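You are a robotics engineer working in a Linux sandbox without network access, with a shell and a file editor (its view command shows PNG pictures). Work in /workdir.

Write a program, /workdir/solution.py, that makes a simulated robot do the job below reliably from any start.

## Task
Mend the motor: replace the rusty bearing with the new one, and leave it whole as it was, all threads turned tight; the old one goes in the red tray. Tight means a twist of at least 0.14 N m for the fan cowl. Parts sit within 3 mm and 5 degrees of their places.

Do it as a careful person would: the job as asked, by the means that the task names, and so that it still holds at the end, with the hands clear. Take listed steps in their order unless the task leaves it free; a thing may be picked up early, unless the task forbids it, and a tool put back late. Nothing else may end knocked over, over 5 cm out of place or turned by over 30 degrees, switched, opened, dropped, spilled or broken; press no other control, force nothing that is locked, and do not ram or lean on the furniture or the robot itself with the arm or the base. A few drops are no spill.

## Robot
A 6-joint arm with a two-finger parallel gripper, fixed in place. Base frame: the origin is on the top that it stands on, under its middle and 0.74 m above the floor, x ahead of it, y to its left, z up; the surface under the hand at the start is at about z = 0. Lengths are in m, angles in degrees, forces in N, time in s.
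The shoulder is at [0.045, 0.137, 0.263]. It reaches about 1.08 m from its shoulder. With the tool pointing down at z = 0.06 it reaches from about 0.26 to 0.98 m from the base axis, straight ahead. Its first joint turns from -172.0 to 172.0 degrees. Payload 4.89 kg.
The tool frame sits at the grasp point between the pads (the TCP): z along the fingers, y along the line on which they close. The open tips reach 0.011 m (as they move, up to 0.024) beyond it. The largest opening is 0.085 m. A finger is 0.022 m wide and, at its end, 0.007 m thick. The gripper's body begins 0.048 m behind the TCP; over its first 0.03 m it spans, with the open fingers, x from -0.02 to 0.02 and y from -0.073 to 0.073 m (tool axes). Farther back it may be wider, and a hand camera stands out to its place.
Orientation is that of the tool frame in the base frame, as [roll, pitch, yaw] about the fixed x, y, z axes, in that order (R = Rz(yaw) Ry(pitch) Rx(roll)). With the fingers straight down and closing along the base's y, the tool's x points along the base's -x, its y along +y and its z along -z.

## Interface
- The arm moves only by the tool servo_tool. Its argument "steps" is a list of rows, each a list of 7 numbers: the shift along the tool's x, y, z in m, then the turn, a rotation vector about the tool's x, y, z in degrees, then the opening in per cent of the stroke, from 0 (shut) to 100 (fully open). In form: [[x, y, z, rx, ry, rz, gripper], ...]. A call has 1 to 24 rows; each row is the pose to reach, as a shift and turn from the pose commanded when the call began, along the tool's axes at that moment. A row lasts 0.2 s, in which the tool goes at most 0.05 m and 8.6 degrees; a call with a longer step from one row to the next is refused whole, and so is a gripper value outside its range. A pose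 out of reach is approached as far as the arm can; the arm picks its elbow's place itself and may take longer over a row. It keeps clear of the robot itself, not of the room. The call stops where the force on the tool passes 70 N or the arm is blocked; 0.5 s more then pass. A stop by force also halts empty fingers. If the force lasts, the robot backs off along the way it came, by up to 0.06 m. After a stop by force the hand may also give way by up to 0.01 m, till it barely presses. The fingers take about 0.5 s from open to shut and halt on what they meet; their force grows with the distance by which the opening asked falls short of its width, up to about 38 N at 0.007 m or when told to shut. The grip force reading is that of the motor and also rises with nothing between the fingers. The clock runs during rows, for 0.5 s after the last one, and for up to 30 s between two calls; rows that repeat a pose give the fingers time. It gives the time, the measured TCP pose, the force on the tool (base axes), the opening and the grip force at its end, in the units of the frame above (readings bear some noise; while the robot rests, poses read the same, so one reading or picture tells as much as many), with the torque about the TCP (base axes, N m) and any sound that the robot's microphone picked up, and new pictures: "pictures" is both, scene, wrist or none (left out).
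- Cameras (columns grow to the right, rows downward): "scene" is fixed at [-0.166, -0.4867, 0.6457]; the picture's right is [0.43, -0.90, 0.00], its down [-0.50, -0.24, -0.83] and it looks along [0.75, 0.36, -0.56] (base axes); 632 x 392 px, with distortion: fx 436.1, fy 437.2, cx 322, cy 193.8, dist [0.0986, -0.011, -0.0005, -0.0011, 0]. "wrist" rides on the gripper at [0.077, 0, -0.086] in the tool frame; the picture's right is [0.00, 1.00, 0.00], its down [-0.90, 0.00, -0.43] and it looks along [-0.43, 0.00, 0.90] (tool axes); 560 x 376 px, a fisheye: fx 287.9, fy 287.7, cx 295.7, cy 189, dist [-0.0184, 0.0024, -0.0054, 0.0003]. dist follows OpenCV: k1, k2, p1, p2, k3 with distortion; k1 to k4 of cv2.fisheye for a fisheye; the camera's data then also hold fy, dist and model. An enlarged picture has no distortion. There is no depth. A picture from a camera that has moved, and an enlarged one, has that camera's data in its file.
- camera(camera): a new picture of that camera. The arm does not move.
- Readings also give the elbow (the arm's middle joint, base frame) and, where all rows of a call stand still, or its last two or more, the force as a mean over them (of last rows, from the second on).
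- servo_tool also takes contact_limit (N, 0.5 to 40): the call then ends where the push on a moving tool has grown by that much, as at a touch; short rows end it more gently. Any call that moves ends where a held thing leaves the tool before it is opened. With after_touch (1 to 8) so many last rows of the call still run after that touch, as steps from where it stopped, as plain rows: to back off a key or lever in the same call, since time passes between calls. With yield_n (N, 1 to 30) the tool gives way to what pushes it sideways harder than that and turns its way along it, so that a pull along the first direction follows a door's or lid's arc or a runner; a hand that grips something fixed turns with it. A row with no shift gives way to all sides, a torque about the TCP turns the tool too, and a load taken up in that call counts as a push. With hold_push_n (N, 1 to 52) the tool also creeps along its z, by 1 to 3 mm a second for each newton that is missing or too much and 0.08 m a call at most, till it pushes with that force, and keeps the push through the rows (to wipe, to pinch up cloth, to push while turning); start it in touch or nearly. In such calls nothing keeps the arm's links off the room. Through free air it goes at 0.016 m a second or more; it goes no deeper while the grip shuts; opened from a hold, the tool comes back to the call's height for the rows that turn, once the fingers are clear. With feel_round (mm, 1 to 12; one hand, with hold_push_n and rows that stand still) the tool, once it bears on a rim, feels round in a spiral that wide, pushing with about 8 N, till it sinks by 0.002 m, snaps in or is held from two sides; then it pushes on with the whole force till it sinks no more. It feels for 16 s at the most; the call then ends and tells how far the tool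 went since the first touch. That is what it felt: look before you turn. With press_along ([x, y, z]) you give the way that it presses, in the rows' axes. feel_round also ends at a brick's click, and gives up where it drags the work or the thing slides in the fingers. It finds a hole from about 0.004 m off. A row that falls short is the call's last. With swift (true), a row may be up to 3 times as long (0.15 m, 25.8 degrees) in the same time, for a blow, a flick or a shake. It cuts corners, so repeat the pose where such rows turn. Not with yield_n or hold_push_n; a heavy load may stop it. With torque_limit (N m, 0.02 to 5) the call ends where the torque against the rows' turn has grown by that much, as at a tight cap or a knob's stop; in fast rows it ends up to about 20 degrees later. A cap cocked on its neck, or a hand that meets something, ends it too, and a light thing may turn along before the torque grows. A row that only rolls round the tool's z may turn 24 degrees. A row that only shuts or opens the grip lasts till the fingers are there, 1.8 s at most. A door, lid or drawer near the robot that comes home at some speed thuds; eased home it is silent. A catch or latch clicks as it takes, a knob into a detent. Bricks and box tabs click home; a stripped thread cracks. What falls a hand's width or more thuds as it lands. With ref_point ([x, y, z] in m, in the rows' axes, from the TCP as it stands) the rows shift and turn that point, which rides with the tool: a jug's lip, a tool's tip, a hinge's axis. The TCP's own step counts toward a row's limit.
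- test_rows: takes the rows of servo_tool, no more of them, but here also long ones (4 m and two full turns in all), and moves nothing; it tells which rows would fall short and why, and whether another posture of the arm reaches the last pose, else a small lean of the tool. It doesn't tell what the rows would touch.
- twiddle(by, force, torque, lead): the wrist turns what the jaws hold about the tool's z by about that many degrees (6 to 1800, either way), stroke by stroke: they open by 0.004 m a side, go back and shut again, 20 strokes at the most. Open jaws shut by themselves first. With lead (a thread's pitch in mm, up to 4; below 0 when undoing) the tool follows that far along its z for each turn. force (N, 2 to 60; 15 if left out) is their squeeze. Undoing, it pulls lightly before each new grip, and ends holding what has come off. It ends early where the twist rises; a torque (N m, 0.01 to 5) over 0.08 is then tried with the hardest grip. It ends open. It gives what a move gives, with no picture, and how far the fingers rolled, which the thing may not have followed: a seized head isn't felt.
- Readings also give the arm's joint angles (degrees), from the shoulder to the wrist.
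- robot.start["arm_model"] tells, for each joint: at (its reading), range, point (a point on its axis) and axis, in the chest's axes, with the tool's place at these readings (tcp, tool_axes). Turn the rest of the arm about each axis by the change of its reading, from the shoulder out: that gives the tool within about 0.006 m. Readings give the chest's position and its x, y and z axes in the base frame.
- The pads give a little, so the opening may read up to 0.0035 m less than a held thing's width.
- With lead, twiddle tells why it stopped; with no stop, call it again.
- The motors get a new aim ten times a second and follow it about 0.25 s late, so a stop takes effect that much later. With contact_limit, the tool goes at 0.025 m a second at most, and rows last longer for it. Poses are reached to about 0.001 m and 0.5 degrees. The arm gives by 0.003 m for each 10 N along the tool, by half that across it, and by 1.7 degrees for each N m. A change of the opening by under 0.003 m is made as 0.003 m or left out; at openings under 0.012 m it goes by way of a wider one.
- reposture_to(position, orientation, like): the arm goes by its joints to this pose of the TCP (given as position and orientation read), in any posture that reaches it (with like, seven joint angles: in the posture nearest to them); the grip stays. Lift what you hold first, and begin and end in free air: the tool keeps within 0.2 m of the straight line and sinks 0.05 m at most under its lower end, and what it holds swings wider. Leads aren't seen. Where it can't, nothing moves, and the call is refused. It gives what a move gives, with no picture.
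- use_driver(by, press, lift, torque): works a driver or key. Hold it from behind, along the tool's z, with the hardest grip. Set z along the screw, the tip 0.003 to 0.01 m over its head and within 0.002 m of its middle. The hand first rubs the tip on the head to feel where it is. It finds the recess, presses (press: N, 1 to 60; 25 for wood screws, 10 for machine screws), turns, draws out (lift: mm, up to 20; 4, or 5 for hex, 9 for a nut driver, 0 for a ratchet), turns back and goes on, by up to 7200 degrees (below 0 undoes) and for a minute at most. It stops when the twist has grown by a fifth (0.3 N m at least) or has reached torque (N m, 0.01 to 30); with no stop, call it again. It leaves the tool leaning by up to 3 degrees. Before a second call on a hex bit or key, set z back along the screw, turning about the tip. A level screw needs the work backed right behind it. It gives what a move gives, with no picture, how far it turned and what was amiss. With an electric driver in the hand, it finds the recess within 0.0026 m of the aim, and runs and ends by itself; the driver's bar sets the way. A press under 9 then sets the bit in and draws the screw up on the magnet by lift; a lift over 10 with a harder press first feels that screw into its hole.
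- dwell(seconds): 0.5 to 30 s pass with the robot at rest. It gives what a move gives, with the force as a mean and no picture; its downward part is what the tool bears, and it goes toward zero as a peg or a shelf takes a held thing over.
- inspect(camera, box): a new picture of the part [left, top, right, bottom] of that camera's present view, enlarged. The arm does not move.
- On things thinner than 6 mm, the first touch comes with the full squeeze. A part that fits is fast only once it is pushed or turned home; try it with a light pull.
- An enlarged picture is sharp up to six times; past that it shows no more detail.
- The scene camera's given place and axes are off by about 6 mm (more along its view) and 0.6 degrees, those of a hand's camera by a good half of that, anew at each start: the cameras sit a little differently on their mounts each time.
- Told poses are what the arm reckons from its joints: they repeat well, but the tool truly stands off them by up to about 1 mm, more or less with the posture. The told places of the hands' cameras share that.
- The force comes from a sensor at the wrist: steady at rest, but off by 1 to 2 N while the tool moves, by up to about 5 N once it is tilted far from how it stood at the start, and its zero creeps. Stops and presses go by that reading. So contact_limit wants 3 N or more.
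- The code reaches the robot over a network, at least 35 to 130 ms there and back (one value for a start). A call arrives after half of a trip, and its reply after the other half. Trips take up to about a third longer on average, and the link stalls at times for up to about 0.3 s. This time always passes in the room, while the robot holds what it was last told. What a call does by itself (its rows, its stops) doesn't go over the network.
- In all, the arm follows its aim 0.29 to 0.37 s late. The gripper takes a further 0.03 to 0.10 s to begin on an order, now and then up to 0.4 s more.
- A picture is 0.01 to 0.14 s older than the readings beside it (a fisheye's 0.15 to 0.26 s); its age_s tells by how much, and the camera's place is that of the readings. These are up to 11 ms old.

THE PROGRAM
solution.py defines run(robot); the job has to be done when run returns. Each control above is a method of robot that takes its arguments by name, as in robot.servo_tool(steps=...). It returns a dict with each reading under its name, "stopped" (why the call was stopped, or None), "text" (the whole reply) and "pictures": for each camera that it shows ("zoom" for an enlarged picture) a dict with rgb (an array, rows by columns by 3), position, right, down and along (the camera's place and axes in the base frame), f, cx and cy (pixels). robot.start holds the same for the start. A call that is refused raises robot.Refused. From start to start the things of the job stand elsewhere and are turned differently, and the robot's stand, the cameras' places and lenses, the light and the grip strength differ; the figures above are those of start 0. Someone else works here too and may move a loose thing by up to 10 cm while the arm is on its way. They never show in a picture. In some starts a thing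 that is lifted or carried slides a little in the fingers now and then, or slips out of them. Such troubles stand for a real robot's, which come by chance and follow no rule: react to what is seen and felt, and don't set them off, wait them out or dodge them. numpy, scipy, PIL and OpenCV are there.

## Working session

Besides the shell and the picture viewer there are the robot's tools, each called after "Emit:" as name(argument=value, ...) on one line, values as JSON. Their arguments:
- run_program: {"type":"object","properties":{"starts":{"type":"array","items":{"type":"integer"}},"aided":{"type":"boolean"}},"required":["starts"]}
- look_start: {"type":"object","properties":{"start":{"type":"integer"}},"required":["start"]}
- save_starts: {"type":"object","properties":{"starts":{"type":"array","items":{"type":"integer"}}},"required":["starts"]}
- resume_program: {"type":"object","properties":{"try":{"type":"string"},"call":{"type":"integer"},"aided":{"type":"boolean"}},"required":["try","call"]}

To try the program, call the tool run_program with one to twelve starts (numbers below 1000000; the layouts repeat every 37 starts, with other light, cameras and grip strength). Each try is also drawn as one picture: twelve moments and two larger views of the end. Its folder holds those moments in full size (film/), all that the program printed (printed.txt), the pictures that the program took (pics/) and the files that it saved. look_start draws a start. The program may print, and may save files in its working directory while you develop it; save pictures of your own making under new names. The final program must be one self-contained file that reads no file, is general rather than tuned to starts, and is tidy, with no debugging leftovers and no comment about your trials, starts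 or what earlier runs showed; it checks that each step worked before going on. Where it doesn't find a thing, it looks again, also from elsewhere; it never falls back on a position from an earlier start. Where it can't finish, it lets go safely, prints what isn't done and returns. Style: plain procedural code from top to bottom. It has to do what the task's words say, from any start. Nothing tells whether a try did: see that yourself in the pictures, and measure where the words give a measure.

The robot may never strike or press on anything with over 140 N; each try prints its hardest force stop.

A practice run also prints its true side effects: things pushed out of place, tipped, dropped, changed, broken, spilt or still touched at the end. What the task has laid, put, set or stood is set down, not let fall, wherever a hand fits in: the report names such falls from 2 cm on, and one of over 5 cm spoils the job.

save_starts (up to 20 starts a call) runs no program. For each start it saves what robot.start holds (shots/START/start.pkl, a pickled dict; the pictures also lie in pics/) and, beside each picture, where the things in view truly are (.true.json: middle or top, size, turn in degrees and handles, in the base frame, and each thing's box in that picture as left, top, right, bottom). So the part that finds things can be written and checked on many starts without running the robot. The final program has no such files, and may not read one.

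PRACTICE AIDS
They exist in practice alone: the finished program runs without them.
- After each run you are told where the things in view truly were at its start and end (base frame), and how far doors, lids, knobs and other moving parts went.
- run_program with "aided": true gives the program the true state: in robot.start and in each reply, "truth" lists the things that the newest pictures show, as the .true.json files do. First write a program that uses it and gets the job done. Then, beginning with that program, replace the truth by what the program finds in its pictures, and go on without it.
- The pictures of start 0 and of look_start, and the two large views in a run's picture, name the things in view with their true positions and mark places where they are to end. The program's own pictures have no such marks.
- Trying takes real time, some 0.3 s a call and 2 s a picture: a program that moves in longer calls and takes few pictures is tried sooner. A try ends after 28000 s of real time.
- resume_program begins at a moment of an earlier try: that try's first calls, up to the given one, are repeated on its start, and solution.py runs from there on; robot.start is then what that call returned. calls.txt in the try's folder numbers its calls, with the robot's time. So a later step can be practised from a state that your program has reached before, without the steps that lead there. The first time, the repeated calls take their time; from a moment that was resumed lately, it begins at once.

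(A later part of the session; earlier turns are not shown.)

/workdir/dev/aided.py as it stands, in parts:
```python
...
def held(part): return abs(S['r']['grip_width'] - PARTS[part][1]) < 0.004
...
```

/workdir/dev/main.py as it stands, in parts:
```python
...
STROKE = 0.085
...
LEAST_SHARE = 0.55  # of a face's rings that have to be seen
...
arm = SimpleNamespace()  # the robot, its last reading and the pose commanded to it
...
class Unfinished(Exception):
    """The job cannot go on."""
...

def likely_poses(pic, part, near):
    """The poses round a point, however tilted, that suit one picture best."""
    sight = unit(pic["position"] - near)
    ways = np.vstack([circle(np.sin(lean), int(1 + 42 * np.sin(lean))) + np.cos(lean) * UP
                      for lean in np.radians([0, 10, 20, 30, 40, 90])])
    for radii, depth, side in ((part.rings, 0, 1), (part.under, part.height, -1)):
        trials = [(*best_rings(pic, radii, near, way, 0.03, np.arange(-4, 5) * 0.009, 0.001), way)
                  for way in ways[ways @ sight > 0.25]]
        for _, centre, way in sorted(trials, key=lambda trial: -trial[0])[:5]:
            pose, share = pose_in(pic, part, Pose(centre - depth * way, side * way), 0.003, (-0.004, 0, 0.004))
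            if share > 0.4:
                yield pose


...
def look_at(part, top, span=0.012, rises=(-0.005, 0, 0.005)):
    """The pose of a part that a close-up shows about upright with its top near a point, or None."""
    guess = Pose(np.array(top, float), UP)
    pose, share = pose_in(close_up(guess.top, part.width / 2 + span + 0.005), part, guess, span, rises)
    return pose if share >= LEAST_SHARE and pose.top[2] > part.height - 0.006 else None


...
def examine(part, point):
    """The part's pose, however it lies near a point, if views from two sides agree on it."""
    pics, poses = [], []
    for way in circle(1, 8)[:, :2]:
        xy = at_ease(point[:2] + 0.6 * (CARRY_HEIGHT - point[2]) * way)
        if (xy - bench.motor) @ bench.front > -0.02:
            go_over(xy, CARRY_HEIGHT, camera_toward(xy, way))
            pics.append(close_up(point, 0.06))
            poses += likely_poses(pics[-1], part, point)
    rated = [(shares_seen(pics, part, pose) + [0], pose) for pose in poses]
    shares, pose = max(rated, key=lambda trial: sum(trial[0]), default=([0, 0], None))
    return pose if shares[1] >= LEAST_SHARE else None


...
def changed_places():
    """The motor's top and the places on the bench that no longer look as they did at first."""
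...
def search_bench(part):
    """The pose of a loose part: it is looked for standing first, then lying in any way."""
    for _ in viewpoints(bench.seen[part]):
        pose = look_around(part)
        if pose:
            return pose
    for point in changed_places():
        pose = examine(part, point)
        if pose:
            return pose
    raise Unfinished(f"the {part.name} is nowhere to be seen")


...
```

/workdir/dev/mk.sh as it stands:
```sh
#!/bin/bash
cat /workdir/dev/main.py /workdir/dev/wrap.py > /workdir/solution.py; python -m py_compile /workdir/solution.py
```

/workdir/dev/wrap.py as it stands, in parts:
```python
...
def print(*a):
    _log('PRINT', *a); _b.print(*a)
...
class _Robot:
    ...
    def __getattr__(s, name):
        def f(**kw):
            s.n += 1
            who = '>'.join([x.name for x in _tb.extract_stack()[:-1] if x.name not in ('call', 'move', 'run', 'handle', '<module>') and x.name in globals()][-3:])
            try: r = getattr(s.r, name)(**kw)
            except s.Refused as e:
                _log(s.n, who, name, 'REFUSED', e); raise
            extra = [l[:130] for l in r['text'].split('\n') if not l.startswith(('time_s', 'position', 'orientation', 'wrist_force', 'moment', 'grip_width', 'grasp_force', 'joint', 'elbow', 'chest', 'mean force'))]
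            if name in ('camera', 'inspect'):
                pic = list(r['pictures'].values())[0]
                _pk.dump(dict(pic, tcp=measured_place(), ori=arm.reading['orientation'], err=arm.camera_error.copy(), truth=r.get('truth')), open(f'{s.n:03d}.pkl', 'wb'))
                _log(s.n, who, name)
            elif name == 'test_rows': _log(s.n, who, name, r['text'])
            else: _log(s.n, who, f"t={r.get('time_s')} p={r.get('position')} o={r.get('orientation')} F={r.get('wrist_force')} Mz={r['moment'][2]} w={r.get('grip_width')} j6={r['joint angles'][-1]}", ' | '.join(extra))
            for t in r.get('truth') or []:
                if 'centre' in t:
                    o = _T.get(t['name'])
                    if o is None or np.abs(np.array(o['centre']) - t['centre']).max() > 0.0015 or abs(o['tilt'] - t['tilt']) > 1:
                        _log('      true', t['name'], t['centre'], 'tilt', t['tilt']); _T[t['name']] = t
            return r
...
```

```bash
cd /workdir; grep -n "stand_up\|true\|PRINT\|turning_place\|examine \[" runs/018_start1/log.txt | grep -v "survey\|turn_round" | cut -c1-250 | sed -n 1,150p
```

```text
2:      true new bearing [0.737, -0.341, 0.009] tilt 0
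3:      true motor fan [0.55, -0.215, 0.129] tilt 0
4:      true fan cowl [0.55, -0.215, 0.116] tilt 0
5:      true red tray [0.31, -0.24, 0.015] tilt 0
6:      true leaflet [0.54, -0.027, 0.133] tilt 0
7:      true white spares tray [0.737, -0.341, 0.007] tilt 0
45:      true fan cowl [0.55, -0.215, 0.124] tilt 0
47:      true fan cowl [0.55, -0.215, 0.179] tilt 0
49:      true fan cowl [0.55, -0.215, 0.196] tilt 0
51:      true fan cowl [0.576, -0.444, 0.196] tilt 0
53:      true rear end shield [0.55, -0.215, 0.108] tilt 0
55:      true fan cowl [0.44, -0.416, 0.196] tilt 0
57:      true fan cowl [0.44, -0.416, 0.056] tilt 0
59:      true fan cowl [0.44, -0.416, 0.028] tilt 0
67:PRINT STATE fan cowl ([0.44, -0.416, 0.028], 0)
75:       turning_place [] -> (array([ 0.5801, -0.4297]), array([-0.5  , -0.866]))
76:53 stand_up>grasp>open_to t=184.1 p=[0.5501, -0.2143, 0.3601] o=[-179.9, 0.1, 22.2] F=[-0.3, 0.3, -0.1] Mz=-0.01 w=0.0818 j6=119.7 
77:54 stand_up>grasp>go_over t=189.4 p=[0.4726, -0.3575, 0.3596] o=[-180.0, 0.0, -162.6] F=[0.2, 0.0, -0.2] Mz=0.0 w=0.0818 j6=-72.5 
78:55 stand_up>grasp>go_over t=192.4 p=[0.4401, -0.4159, 0.3599] o=[-180.0, 0.3, -91.3] F=[0.8, 0.1, -0.2] Mz=-0.02 w=0.0818 j6=-150.1 
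79:56 stand_up>grasp>go_over t=201.8 p=[0.4403, -0.416, 0.1436] o=[-180.0, 0.3, -91.3] F=[0.6, 0.3, 0.3] Mz=0.0 w=0.0818 j6=-150.1 
80:57 stand_up>grasp>go_over t=205.4 p=[0.4405, -0.4162, 0.0852] o=[-180.0, 0.3, -91.3] F=[0.4, -0.1, 0.5] Mz=0.0 w=0.0818 j6=-150.1 
81:58 stand_up>grasp>lower t=208.9 p=[0.4405, -0.416, 0.0395] o=[-180.0, 0.3, -91.3] F=[0.1, -0.5, 0.2] Mz=0.0 w=0.0818 j6=-150.0 
82:59 stand_up>grasp>open_to t=211.2 p=[0.4405, -0.4159, 0.0397] o=[-180.0, 0.3, -91.3] F=[0.4, -0.5, 0.4] Mz=-0.01 w=0.0559 j6=-150.0 
83:60 stand_up>pull_off t=212.8 p=[0.4404, -0.416, 0.0424] o=[-180.0, 0.3, -91.3] F=[0.6, -0.1, -0.6] Mz=-0.01 w=0.0559 j6=-150.0 
84:      true fan cowl [0.44, -0.416, 0.031] tilt 0
85:61 stand_up>pull_off t=214.5 p=[0.4405, -0.4161, 0.046] o=[-180.0, 0.2, -91.3] F=[-0.2, 0.0, -0.6] Mz=-0.03 w=0.0559 j6=-150.0 
86:      true fan cowl [0.441, -0.416, 0.034] tilt 0
88:      true fan cowl [0.44, -0.416, 0.198] tilt 0
89:63 stand_up>set_down>go_over t=220.2 p=[0.5807, -0.4291, 0.21] o=[180.0, 0.0, -119.8] F=[0.0, -0.5, -0.5] Mz=-0.01 w=0.0559 j6=-111.1 
90:      true fan cowl [0.581, -0.429, 0.198] tilt 0
91:64 stand_up>set_down>go_over t=227.0 p=[0.5806, -0.4297, 0.0696] o=[180.0, 0.0, -119.8] F=[-0.1, 0.0, 0.2] Mz=0.01 w=0.0559 j6=-111.1 
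92:      true fan cowl [0.581, -0.43, 0.058] tilt 0
93:65 stand_up>set_down>lower t=231.3 p=[0.5806, -0.4297, 0.0397] o=[180.0, 0.0, -119.8] F=[0.7, -0.3, 1.1] Mz=0.0 w=0.0559 j6=-111.2 stopped in row 18: the force on the tool changed by as much as was asked; the commanded pose now lies on the row's l
94:      true fan cowl [0.581, -0.43, 0.028] tilt 0
95:66 stand_up>set_down>open_to t=232.8 p=[0.5806, -0.4297, 0.0397] o=[180.0, 0.0, -119.8] F=[0.6, -0.3, 0.5] Mz=0.0 w=0.0718 j6=-111.2 
96:67 stand_up>set_down>rise t=234.8 p=[0.5803, -0.4294, 0.116] o=[180.0, 0.0, -119.8] F=[0.2, 0.0, 0.1] Mz=-0.01 w=0.0718 j6=-111.2 
97:68 stand_up>grasp>open_to t=236.5 p=[0.5803, -0.4294, 0.116] o=[180.0, 0.0, -119.8] F=[0.0, -0.2, 0.1] Mz=0.0 w=0.0818 j6=-111.2 
99:70 stand_up>grasp>go_over t=240.1 p=[0.5761, -0.4373, 0.2104] o=[180.0, 0.0, -119.8] F=[0.2, -0.1, 0.3] Mz=-0.01 w=0.0818 j6=-111.9 
100:71 stand_up>grasp>go_over t=242.7 p=[0.5756, -0.4377, 0.21] o=[179.9, 48.0, -120.3] F=[0.5, 3.6, -0.9] Mz=-0.14 w=0.0818 j6=-135.9 
101:72 stand_up>grasp>go_over t=248.9 p=[0.5757, -0.4377, 0.0845] o=[179.9, 48.0, -120.3] F=[0.6, 3.4, -0.7] Mz=-0.09 w=0.0818 j6=-135.9 
102:73 stand_up>grasp>lower t=252.4 p=[0.5754, -0.4376, 0.0394] o=[179.9, 48.0, -120.3] F=[0.0, 3.7, -0.4] Mz=-0.16 w=0.0818 j6=-135.9 
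103:74 stand_up>grasp>open_to t=254.0 p=[0.5754, -0.4377, 0.0396] o=[-180.0, 48.0, -120.3] F=[0.1, 3.5, -0.3] Mz=-0.13 w=0.0559 j6=-136.0 
105:      true fan cowl [0.58, -0.429, 0.199] tilt 0
106:76 stand_up>set_down>go_over t=259.4 p=[0.5756, -0.4372, 0.2096] o=[-179.9, 0.2, -120.2] F=[0.0, -0.3, -0.1] Mz=-0.01 w=0.0559 j6=-111.6 
107:      true fan cowl [0.575, -0.439, 0.195] tilt 48
108:77 stand_up>set_down>go_over t=264.6 p=[0.5793, -0.4304, 0.2096] o=[-179.8, -0.2, 67.9] F=[0.2, -0.4, -0.3] Mz=-0.01 w=0.0559 j6=60.9 
109:      true fan cowl [0.58, -0.429, 0.195] tilt 48
110:78 stand_up>set_down>go_over t=266.0 p=[0.5797, -0.4291, 0.2093] o=[-179.8, -0.2, 59.7] F=[-0.3, -0.6, -0.3] Mz=-0.01 w=0.0559 j6=69.2 
111:79 stand_up>set_down>go_over t=269.2 p=[0.5803, -0.4306, 0.2104] o=[178.3, -77.9, 61.8] F=[-0.6, 5.8, -2.6] Mz=-0.47 w=0.0559 j6=14.7 
112:      true fan cowl [0.588, -0.417, 0.209] tilt 126
113:80 stand_up>set_down>go_over t=276.0 p=[0.5803, -0.4309, 0.0709] o=[178.3, -77.8, 61.7] F=[0.2, 6.1, -2.5] Mz=-0.35 w=0.0559 j6=14.7 
114:      true fan cowl [0.588, -0.418, 0.069] tilt 126
115:81 stand_up>set_down>lower t=280.0 p=[0.5803, -0.4307, 0.0407] o=[178.4, -77.9, 61.7] F=[-0.3, 6.4, -1.1] Mz=-0.44 w=0.0559 j6=14.7 stopped in row 17: the force on the tool changed by as much as was asked; the commanded pose now lies on the row's
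116:      true fan cowl [0.588, -0.418, 0.039] tilt 126
117:82 stand_up>set_down>open_to t=281.6 p=[0.5803, -0.4307, 0.0407] o=[178.4, -77.8, 61.7] F=[-0.5, 6.2, -1.9] Mz=-0.47 w=0.0718 j6=14.7 
118:      true fan cowl [0.614, -0.401, 0.028] tilt 90
119:83 stand_up>set_down>rise t=283.6 p=[0.5805, -0.4309, 0.1158] o=[178.4, -77.9, 61.7] F=[-0.3, 6.7, -2.5] Mz=-0.5 w=0.0718 j6=14.7 
126:PRINT STATE fan cowl ([0.614, -0.401, 0.028], 90)
146:       examine ['fan cowl', array([ 0.5801, -0.4297,  0.025 ])] -> Pose(top=array([ 0.5971, -0.4212,  0.0278]), normal=array([-0.6813, -0.732 , -0.0046]))
156:       turning_place [] -> (array([ 0.4801, -0.3647]), array([-0.866, -0.5  ]))
157:118 stand_up>grasp>open_to t=465.4 p=[0.5504, -0.2147, 0.3602] o=[-179.8, 0.3, 21.9] F=[0.0, -0.6, -0.4] Mz=-0.01 w=0.0818 j6=120.0 
158:119 stand_up>grasp>go_over t=470.6 p=[0.6066, -0.3722, 0.3605] o=[180.0, -0.3, -164.3] F=[-0.2, -0.2, -0.4] Mz=-0.01 w=0.0818 j6=-61.5 
159:120 stand_up>grasp>go_over t=472.6 p=[0.6168, -0.4008, 0.3599] o=[179.9, -0.4, -132.7] F=[0.0, 0.2, 0.0] Mz=-0.01 w=0.0818 j6=-94.2 
160:121 stand_up>grasp>go_over t=481.9 p=[0.6158, -0.4005, 0.1452] o=[179.9, -0.4, -132.7] F=[0.6, -0.5, 0.2] Mz=0.0 w=0.0818 j6=-94.2 
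161:122 stand_up>grasp>go_over t=485.9 p=[0.6156, -0.4004, 0.0774] o=[179.9, -0.4, -132.7] F=[0.1, -0.1, 0.4] Mz=0.0 w=0.0818 j6=-94.2 
162:123 stand_up>grasp>lower t=489.5 p=[0.6156, -0.4005, 0.0321] o=[179.9, -0.4, -132.7] F=[0.3, -0.4, 0.9] Mz=0.01 w=0.0818 j6=-94.2 
163:124 stand_up>grasp>open_to t=491.1 p=[0.6158, -0.4006, 0.0324] o=[180.0, -0.4, -132.7] F=[0.4, -0.6, 2.5] Mz=0.01 w=0.0555 j6=-94.2 
164:125 stand_up>pull_off t=492.7 p=[0.6155, -0.4006, 0.0344] o=[180.0, -0.4, -132.7] F=[0.3, -0.3, -0.3] Mz=0.0 w=0.0555 j6=-94.2 
165:      true fan cowl [0.615, -0.401, 0.03] tilt 90
166:126 stand_up>pull_off t=494.3 p=[0.6154, -0.4005, 0.0373] o=[180.0, -0.4, -132.7] F=[0.5, -0.3, -0.6] Mz=-0.01 w=0.0555 j6=-94.2 
167:      true fan cowl [0.615, -0.401, 0.033] tilt 90
169:      true fan cowl [0.615, -0.402, 0.206] tilt 90
170:128 stand_up>set_down>go_over t=502.5 p=[0.4962, -0.3692, 0.2106] o=[-179.9, 0.0, 53.6] F=[0.6, -0.3, -0.4] Mz=-0.01 w=0.0555 j6=72.6 
171:      true fan cowl [0.497, -0.368, 0.206] tilt 90
172:129 stand_up>set_down>go_over t=504.3 p=[0.4801, -0.365, 0.2106] o=[-179.9, 0.0, 30.4] F=[0.6, -0.1, -0.2] Mz=-0.01 w=0.0555 j6=94.7 
173:      true fan cowl [0.481, -0.365, 0.206] tilt 90
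174:130 stand_up>set_down>go_over t=507.5 p=[0.48, -0.3646, 0.2101] o=[179.4, -77.8, 30.3] F=[-0.4, 6.7, -1.2] Mz=-0.81 w=0.0555 j6=29.6 
175:      true fan cowl [0.484, -0.362, 0.21] tilt 13
176:131 stand_up>set_down>go_over t=514.3 p=[0.4794, -0.3646, 0.0701] o=[179.4, -77.7, 30.3] F=[-0.7, 6.7, -0.9] Mz=-0.82 w=0.0555 j6=29.6 
177:      true fan cowl [0.483, -0.362, 0.07] tilt 13
178:132 stand_up>set_down>lower t=518.9 p=[0.479, -0.3646, 0.0339] o=[179.8, -77.6, 29.8] F=[2.3, 9.6, 5.4] Mz=-0.96 w=0.0555 j6=30.0 stopped in row 20: the force on the tool changed by as much as was asked; the commanded pose now lies on the row's l
179:      true fan cowl [0.483, -0.362, 0.034] tilt 12
180:133 stand_up>set_down>open_to t=521.3 p=[0.4789, -0.3646, 0.0342] o=[179.6, -77.5, 30.0] F=[-0.3, 6.7, -1.2] Mz=-0.79 w=0.071 j6=30.1 
181:      true fan cowl [0.487, -0.361, 0.028] tilt 0
182:134 stand_up>set_down>rise t=523.5 p=[0.4797, -0.3652, 0.1158] o=[179.6, -77.5, 30.1] F=[-0.8, 6.2, -0.9] Mz=-0.8 w=0.071 j6=30.1 
189:PRINT STATE fan cowl ([0.487, -0.361, 0.028], 0)
205:      true motor fan [0.55, -0.215, 0.138] tilt 0
207:      true motor fan [0.55, -0.215, 0.159] tilt 0
209:      true motor fan [0.551, -0.215, 0.193] tilt 0
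211:      true motor fan [0.575, -0.444, 0.192] tilt 0
214:      true motor fan [0.551, -0.451, 0.193] tilt 0
216:      true motor fan [0.551, -0.451, 0.036] tilt 0
218:      true motor fan [0.551, -0.451, 0.007] tilt 0
226:PRINT STATE fan ([0.551, -0.451, 0.007], 0)
235:       turning_place [] -> (array([ 0.3901, -0.4797]), array([-0.7071, -0.7071]))
236:175 stand_up>grasp>open_to t=608.8 p=[0.5509, -0.2149, 0.3606] o=[-180.0, 0.1, 21.7] F=[0.5, -0.6, 0.2] Mz=-0.01 w=0.0718 j6=120.2 
237:176 stand_up>grasp>go_over t=614.0 p=[0.5499, -0.3777, 0.3604] o=[179.9, 0.0, -163.7] F=[0.7, 0.1, -0.2] Mz=0.0 w=0.0718 j6=-66.4 
238:177 stand_up>grasp>go_over t=617.2 p=[0.5507, -0.4515, 0.3611] o=[179.8, 0.2, -84.5] F=[0.1, 0.3, 0.0] Mz=-0.01 w=0.0718 j6=-149.7 
239:178 stand_up>grasp>go_over t=618.5 p=[0.5508, -0.4514, 0.3601] o=[-179.8, -0.1, -84.0] F=[0.5, 0.0, 0.2] Mz=0.0 w=0.0718 j6=-150.2 
240:179 stand_up>grasp>go_over t=627.9 p=[0.551, -0.452, 0.1466] o=[-179.8, -0.1, -84.0] F=[0.7, -0.1, -0.2] Mz=0.02 w=0.0718 j6=-150.2 
241:180 stand_up>grasp>go_over t=632.2 p=[0.5512, -0.4519, 0.0693] o=[-179.8, -0.1, -84.0] F=[0.6, 0.1, -0.2] Mz=0.03 w=0.0718 j6=-150.2 
242:181 stand_up>grasp>lower t=635.8 p=[0.5513, -0.452, 0.0245] o=[-179.8, -0.1, -84.0] F=[0.6, -0.4, 0.3] Mz=0.01 w=0.0718 j6=-150.2 
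243:182 stand_up>grasp>open_to t=637.4 p=[0.5513, -0.4519, 0.0241] o=[180.0, -0.4, -84.0] F=[0.6, -0.4, 0.6] Mz=0.03 w=0.0455 j6=-150.1 
244:183 stand_up>pull_off t=639.0 p=[0.5513, -0.4521, 0.0267] o=[180.0, -0.4, -84.0] F=[0.8, -0.3, 0.0] Mz=-0.01 w=0.0455 j6=-150.1 
245:      true motor fan [0.551, -0.451, 0.01] tilt 0
246:184 stand_up>pull_off t=640.6 p=[0.5513, -0.4523, 0.0298] o=[180.0, -0.4, -84.0] F=[0.4, -0.3, -0.6] Mz=-0.01 w=0.0455 j6=-150.1 
247:      true motor fan [0.551, -0.451, 0.013] tilt 0
249:      true motor fan [0.551, -0.451, 0.193] tilt 0
250:186 stand_up>set_down>go_over t=646.5 p=[0.3901, -0.481, 0.2093] o=[-179.7, 0.0, -134.9] F=[0.6, -0.2, 0.1] Mz=0.0 w=0.0455 j6=-114.0 
251:      true motor fan [0.391, -0.481, 0.193] tilt 0
252:187 stand_up>set_down>go_over t=648.0 p=[0.39, -0.4796, 0.2105] o=[179.8, -0.1, -134.9] F=[0.9, -0.8, -0.3] Mz=0.0 w=0.0455 j6=-113.9 
253:      true motor fan [0.39, -0.479, 0.194] tilt 0
254:188 stand_up>set_down>go_over t=655.4 p=[0.3898, -0.4801, 0.0538] o=[179.8, -0.1, -134.9] F=[0.2, -0.1, 0.5] Mz=0.02 w=0.0455 j6=-113.9 
255:      true motor fan [0.39, -0.479, 0.037] tilt 0
256:189 stand_up>set_down>lower t=659.5 p=[0.3902, -0.4798, 0.0241] o=[179.8, -0.1, -134.9] F=[-0.1, 0.1, 0.7] Mz=0.01 w=0.0455 j6=-113.8 stopped in row 17: the force on the tool changed by as much as was asked; the commanded pose now lies on the row
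257:      true motor fan [0.391, -0.479, 0.007] tilt 0
258:190 stand_up>set_down>open_to t=661.1 p=[0.3902, -0.4798, 0.024] o=[179.8, -0.1, -134.9] F=[0.2, 0.1, 0.2] Mz=0.01 w=0.0614 j6=-113.8 
259:191 stand_up>set_down>rise t=662.8 p=[0.3895, -0.4796, 0.0734] o=[179.8, -0.1, -134.9] F=[0.5, 0.1, -0.3] Mz=-0.01 w=0.0614 j6=-113.9 
260:192 stand_up>grasp>open_to t=664.4 p=[0.3896, -0.4796, 0.0741] o=[179.8, -0.1, -134.9] F=[0.1, -0.1, -0.5] Mz=-0.02 w=0.0718 j6=-113.9 
262:194 stand_up>grasp>go_over t=668.4 p=[0.3843, -0.4858, 0.2097] o=[179.8, -0.1, -134.9] F=[0.8, 0.1, 0.0] Mz=0.0 w=0.0718 j6=-114.6 
263:195 stand_up>grasp>go_over t=671.0 p=[0.3834, -0.4862, 0.2107] o=[-179.6, 47.9, -135.0] F=[0.9, 3.6, -0.5] Mz=-0.18 w=0.0718 j6=-140.6 
264:196 stand_up>grasp>go_over t=677.8 p=[0.3838, -0.4865, 0.0695] o=[-179.6, 47.9, -135.0] F=[0.9, 3.7, 0.0] Mz=-0.17 w=0.0718 j6=-140.5 
265:197 stand_up>grasp>lower t=681.4 p=[0.3838, -0.4868, 0.0249] o=[-179.6, 47.9, -135.0] F=[1.2, 3.9, -0.2] Mz=-0.16 w=0.0718 j6=-140.5 
266:198 stand_up>grasp>open_to t=683.0 p=[0.3837, -0.487, 0.0251] o=[-179.5, 47.9, -134.9] F=[1.0, 4.7, 3.4] Mz=-0.17 w=0.0455 j6=-140.6 
268:      true motor fan [0.391, -0.479, 0.192] tilt 0
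269:200 stand_up>set_down>go_over t=688.6 p=[0.3834, -0.4862, 0.2106] o=[-179.8, 0.1, -134.9] F=[0.4, -0.1, -0.3] Mz=0.0 w=0.0455 j6=-114.9 
270:      true motor fan [0.379, -0.491, 0.191] tilt 48
271:201 stand_up>set_down>go_over t=693.8 p=[0.389, -0.4802, 0.2106] o=[179.8, 0.2, 52.7] F=[0.3, -0.1, -0.2] Mz=0.0 w=0.0455 j6=58.4 
272:      true motor fan [0.393, -0.475, 0.191] tilt 48
273:202 stand_up>set_down>go_over t=695.1 p=[0.3897, -0.4793, 0.2102] o=[179.8, 0.2, 45.2] F=[0.4, -0.4, 0.0] Mz=0.0 w=0.0455 j6=66.1 
274:203 stand_up>set_down>go_over t=698.3 p=[0.3898, -0.4803, 0.2098] o=[-178.7, -78.2, 43.4] F=[-0.3, 6.4, -1.7] Mz=-0.62 w=0.0455 j6=12.9 
275:      true motor fan [0.405, -0.466, 0.212] tilt 126
276:204 stand_up>set_down>go_over t=705.8 p=[0.3899, -0.4802, 0.0537] o=[-178.8, -78.2, 43.5] F=[-0.9, 6.7, -1.2] Mz=-0.71 w=0.0455 j6=13.0 
277:      true motor fan [0.405, -0.465, 0.056] tilt 126
278:205 stand_up>set_down>lower t=708.7 p=[0.3905, -0.4797, 0.0344] o=[-179.0, -77.8, 43.7] F=[-0.1, 6.1, -2.5] Mz=-0.6 w=0.0455 j6=13.3 stopped in row 12: the force on the tool changed by as much as was asked; the commanded pose now lies on the row'
279:      true motor fan [0.405, -0.465, 0.036] tilt 126
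280:206 stand_up>set_down>open_to t=710.3 p=[0.3905, -0.4797, 0.0348] o=[-179.0, -77.9, 43.8] F=[-0.2, 6.8, -1.3] Mz=-0.66 w=0.0614 j6=13.1 
281:      true motor fan [0.389, -0.481, 0.007] tilt 180
282:207 stand_up>set_down>rise t=711.9 p=[0.39, -0.4799, 0.0747] o=[-179.0, -77.9, 43.8] F=[-0.2, 6.7, -1.7] Mz=-0.67 w=0.0614 j6=13.1 
289:PRINT STATE fan ([0.389, -0.481, 0.007], 180)
298:       turning_place [] -> (array([ 0.5901, -0.4497]), array([-0.5  , -0.866]))
299:222 stand_up>grasp>open_to t=746.0 p=[0.5499, -0.2147, 0.36] o=[-179.9, -0.3, 21.9] F=[0.1, 0.0, 0.0] Mz=0.01 w=0.0718 j6=119.8 
300:223 stand_up>grasp>go_over t=751.2 p=[0.4324, -0.4106, 0.3587] o=[179.7, 0.4, -162.4] F=[0.9, 0.4, 0.3] Mz=0.03 w=0.0718 j6=-79.6 
301:224 stand_up>grasp>go_over t=754.0 p=[0.3892, -0.4815, 0.3582] o=[-179.9, 0.5, -98.6] F=[0.9, 0.5, 0.1] Mz=0.01 w=0.0718 j6=-150.5 
302:225 stand_up>grasp>go_over t=755.4 p=[0.3892, -0.4814, 0.3604] o=[-180.0, 0.0, -99.1] F=[0.9, 0.2, -0.1] Mz=-0.01 w=0.0718 j6=-149.8 
303:226 stand_up>grasp>go_over t=764.8 p=[0.3891, -0.4819, 0.1471] o=[179.9, 0.0, -99.1] F=[0.4, -0.2, 0.6] Mz=0.01 w=0.0718 j6=-149.8 
304:227 stand_up>grasp>go_over t=769.0 p=[0.3892, -0.4822, 0.0698] o=[179.9, 0.0, -99.1] F=[0.8, -0.1, 0.4] Mz=0.02 w=0.0718 j6=-149.8 
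305:228 stand_up>grasp>lower t=772.6 p=[0.3892, -0.4827, 0.0244] o=[179.9, 0.0, -99.1] F=[1.2, -0.2, 0.1] Mz=0.02 w=0.0718 j6=-149.8 
306:229 stand_up>grasp>open_to t=774.2 p=[0.3892, -0.4827, 0.0247] o=[-180.0, 0.0, -99.1] F=[1.1, 0.0, 0.6] Mz=0.01 w=0.0459 j6=-149.8 
307:230 stand_up>pull_off t=775.8 p=[0.3891, -0.4826, 0.0276] o=[-180.0, 0.0, -99.1] F=[0.3, -0.4, -0.1] Mz=0.0 w=0.0459 j6=-149.8 
```

View /workdir/runs/018_start1/film.png

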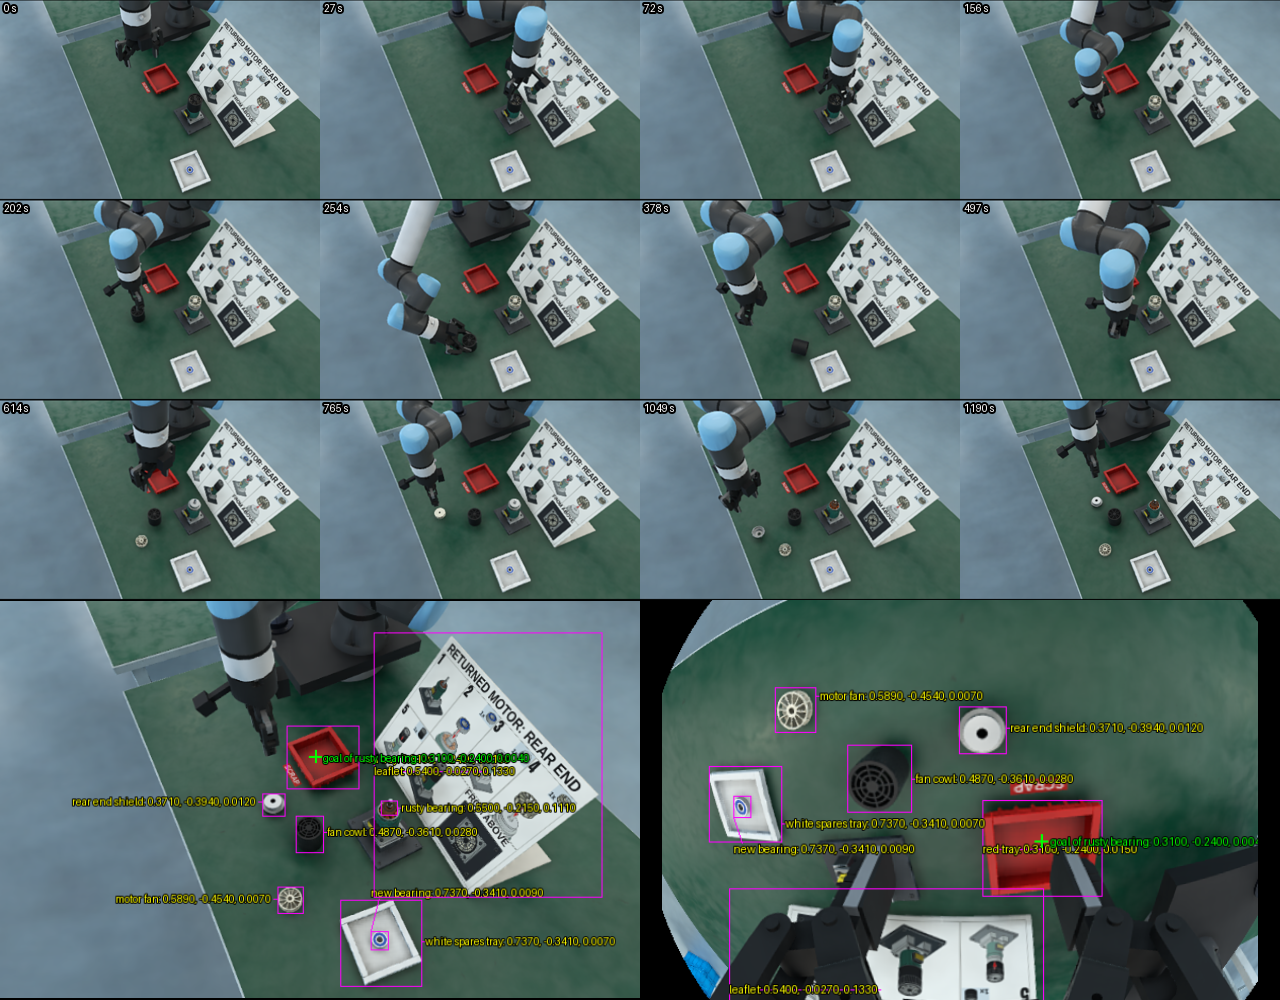

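```bash
cd /workdir; cat /tmp/vis/neg.txt; pgrep -f t8.py; python - <<'E'
w=open('dev/wrap.py').read()
w=w.replace("""            try: r = getattr(s.r, name)(**kw)
""","""            drop = (name == 'servo_tool' and _INJECT and arm.held and s.drops < 3 and len(kw['steps']) > 4 and 'contact_limit' not in kw
                    and abs(kw['steps'][-1][4]) < 5 and s.rng.random() < _INJECT)
            if drop:
                s.drops += 1; k = s.rng.integers(1, len(kw['steps']) - 2); wide = 100 * (arm.held.width + 0.01) / STROKE
                s.r.servo_tool(steps=[x[:6] + [x[6] if i < k else wide] for i, x in enumerate(kw['steps'][:k + 3])])
                s.r.dwell(seconds=1); s.n += 2
                kw = dict(steps=[[0] * 7]); print('INJECT', arm.held.name, who)
            try:
                r = getattr(s.r, name)(**kw)
                if drop: r['stopped'] = 'measured one'
""")
w=w.replace("s.n = 0","s.n = 0; s.drops = 0; s.rng = np.random.default_rng(int(r.start['pictures']['scene']['rgb'].sum()))")
w=w.replace("_T = {}","_T = {}\n_INJECT = __INJECT__")
open('dev/wrap.py','w').write(w)
open('dev/mk.sh','w').write('''#!/bin/bash
cat /workdir/dev/main.py /workdir/dev/wrap.py | sed "s/__INJECT__/${1:-0}/" > /workdir/solution.py; python -m py_compile /workdir/solution.py
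''')
E
dev/mk.sh 0.1
```

```text
83 true fan as end shield 51s
   view0 rank1 top [ 0.688 -0.282 -0.02 ] n [-0.006 -0.039 -0.999] shares [0.44 0.43 0.41 0.29 0.  ]
   view1 rank2 top [ 0.696 -0.272 -0.018] n [ 0.505  0.272 -0.819] shares [0.44 0.41 0.33 0.33 0.  ]
   view2 rank3 top [ 0.674 -0.266 -0.018] n [-0.303  0.499 -0.812] shares [0.45 0.45 0.38 0.38 0.31]
   view3 rank1 top [ 0.677 -0.281 -0.014] n [-0.098 -0.017 -0.995] shares [0.46 0.45 0.42 0.38 0.34]
   view4 rank0 top [ 0.674 -0.284 -0.02 ] n [-0.006  0.048 -0.999] shares [0.46 0.43 0.42 0.32 0.3 ]
74 true fan as end shield 49s
   view0 rank2 top [ 0.419 -0.313 -0.012] n [ 0.266  0.136 -0.954] shares [0.48 0.46 0.4  0.35 0.33]
   view1 rank2 top [ 0.411 -0.318 -0.01 ] n [ 0.002 -0.013 -1.   ] shares [0.62 0.54 0.5  0.5  0.48]
   view2 rank6 top [ 0.415 -0.3   -0.018] n [ 0.201  0.553 -0.809] shares [0.41 0.4  0.4  0.37 0.31]
   view3 rank2 top [ 0.399 -0.307 -0.018] n [-0.295  0.457 -0.839] shares [0.49 0.44 0.36 0.33 0.33]
   view4 rank3 top [ 0.404 -0.325 -0.013] n [-0.279 -0.148 -0.949] shares [0.5  0.43 0.37 0.35 0.34]
74 true fan as rusty bearing 39s
   view3 rank2 top [ 0.43  -0.327  0.006] n [-0.637  0.176  0.75 ] shares [0.51 0.48 0.   0.   0.  ]
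   view4 rank1 top [ 0.433 -0.324  0.007] n [-0.685  0.053  0.727] shares [0.49 0.48 0.   0.   0.  ]
77 true fan as rusty bearing 46s
   view0 rank0 top [ 0.444 -0.275  0.021] n [0.236 0.231 0.944] shares [0.45 0.43 0.41 0.36 0.  ]
   view3 rank3 top [ 0.441 -0.287 -0.002] n [-0.133  0.018  0.991] shares [0.44 0.42 0.39 0.   0.  ]
   view4 rank3 top [ 0.438 -0.287 -0.004] n [-0.123 -0.322  0.939] shares [0.47 0.39 0.   0.   0.  ]
86 true fan as new bearing 63s
   view0 rank0 top [ 0.718 -0.225  0.014] n [-0.001 -0.009  1.   ] shares [0.99 0.97 0.95 0.94 0.94]
   view1 rank3 top [ 0.718 -0.225  0.013] n [ 0.006 -0.004  1.   ] shares [0.99 0.97 0.95 0.94 0.93]
   view2 rank0 top [ 0.717 -0.225  0.013] n [0.01 0.   1.  ] shares [0.99 0.98 0.95 0.94 0.93]
   view3 rank1 top [ 0.717 -0.226  0.013] n [ 0.01  -0.001  1.   ] shares [0.99 0.98 0.95 0.94 0.92]
   view4 rank0 top [ 0.718 -0.226  0.013] n [0.007 0.007 1.   ] shares [0.99 0.97 0.95 0.94 0.93]
77 true end shield as rusty bearing 87s
   view2 rank0 top [ 0.681 -0.253  0.015] n [0.047 0.185 0.982] shares [0.45 0.43 0.35 0.   0.  ]
   view3 rank3 top [ 0.68  -0.246  0.004] n [0.033 0.061 0.998] shares [0.43 0.43 0.42 0.4  0.  ]
82 true end shield as rusty bearing 46s
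   view1 rank1 top [ 0.562 -0.367  0.016] n [0.135 0.097 0.986] shares [0.41 0.39 0.36 0.   0.  ]
   view4 rank4 top [ 0.576 -0.359  0.012] n [-0.128 -0.023  0.991] shares [0.42 0.42 0.37 0.   0.  ]
83 true end shield as rusty bearing 37s
   view2 rank3 top [ 0.678 -0.391  0.025] n [0.009 0.193 0.981] shares [0.45 0.36 0.   0.   0.  ]
```

```bash
cd /workdir; python - <<'E'
s=open('dev/main.py').read()
def sub(old,new):
    global s
    assert s.count(old)==1,(s.count(old),old)
    s=s.replace(old,new)
sub('''def likely_poses(''','''def above_bench(part, pose):
    lowest = pose.top[2] - part.height * max(0, pose.normal[2]) - part.width / 2 * np.hypot(*pose.normal[:2])
    return lowest > -0.006


def likely_poses(''')
sub("            if share > 0.4:","            if share > 0.4 and above_bench(part, pose):")
sub("pose.top[2] > part.height - 0.006 else None","above_bench(part, pose) else None")
sub('''    """The part's pose, however it lies near a point, if views from two sides agree on it."""''','''    """The share that two views show of the part, however it lies near a point, and its pose."""''')
sub('''    return pose if shares[1] >= LEAST_SHARE else None''','''    return shares[1], pose''')
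sub('''    for point in changed_places():
        pose = examine(part, point)
        if pose:
            return pose
    raise Unfinished(f"the {part.name} is nowhere to be seen")
''','''    trials = []
    for point in changed_places():
        trials.append(examine(part, point))
        share, pose = max(trials, key=lambda trial: trial[0])
        if share > 0.72:
            break
    if share < LEAST_SHARE:
        raise Unfinished(f"the {part.name} is nowhere to be seen")
    return pose
''')
open('dev/main.py','w').write(s)
E
dev/mk.sh 0.1
```

```text
(no output)
```

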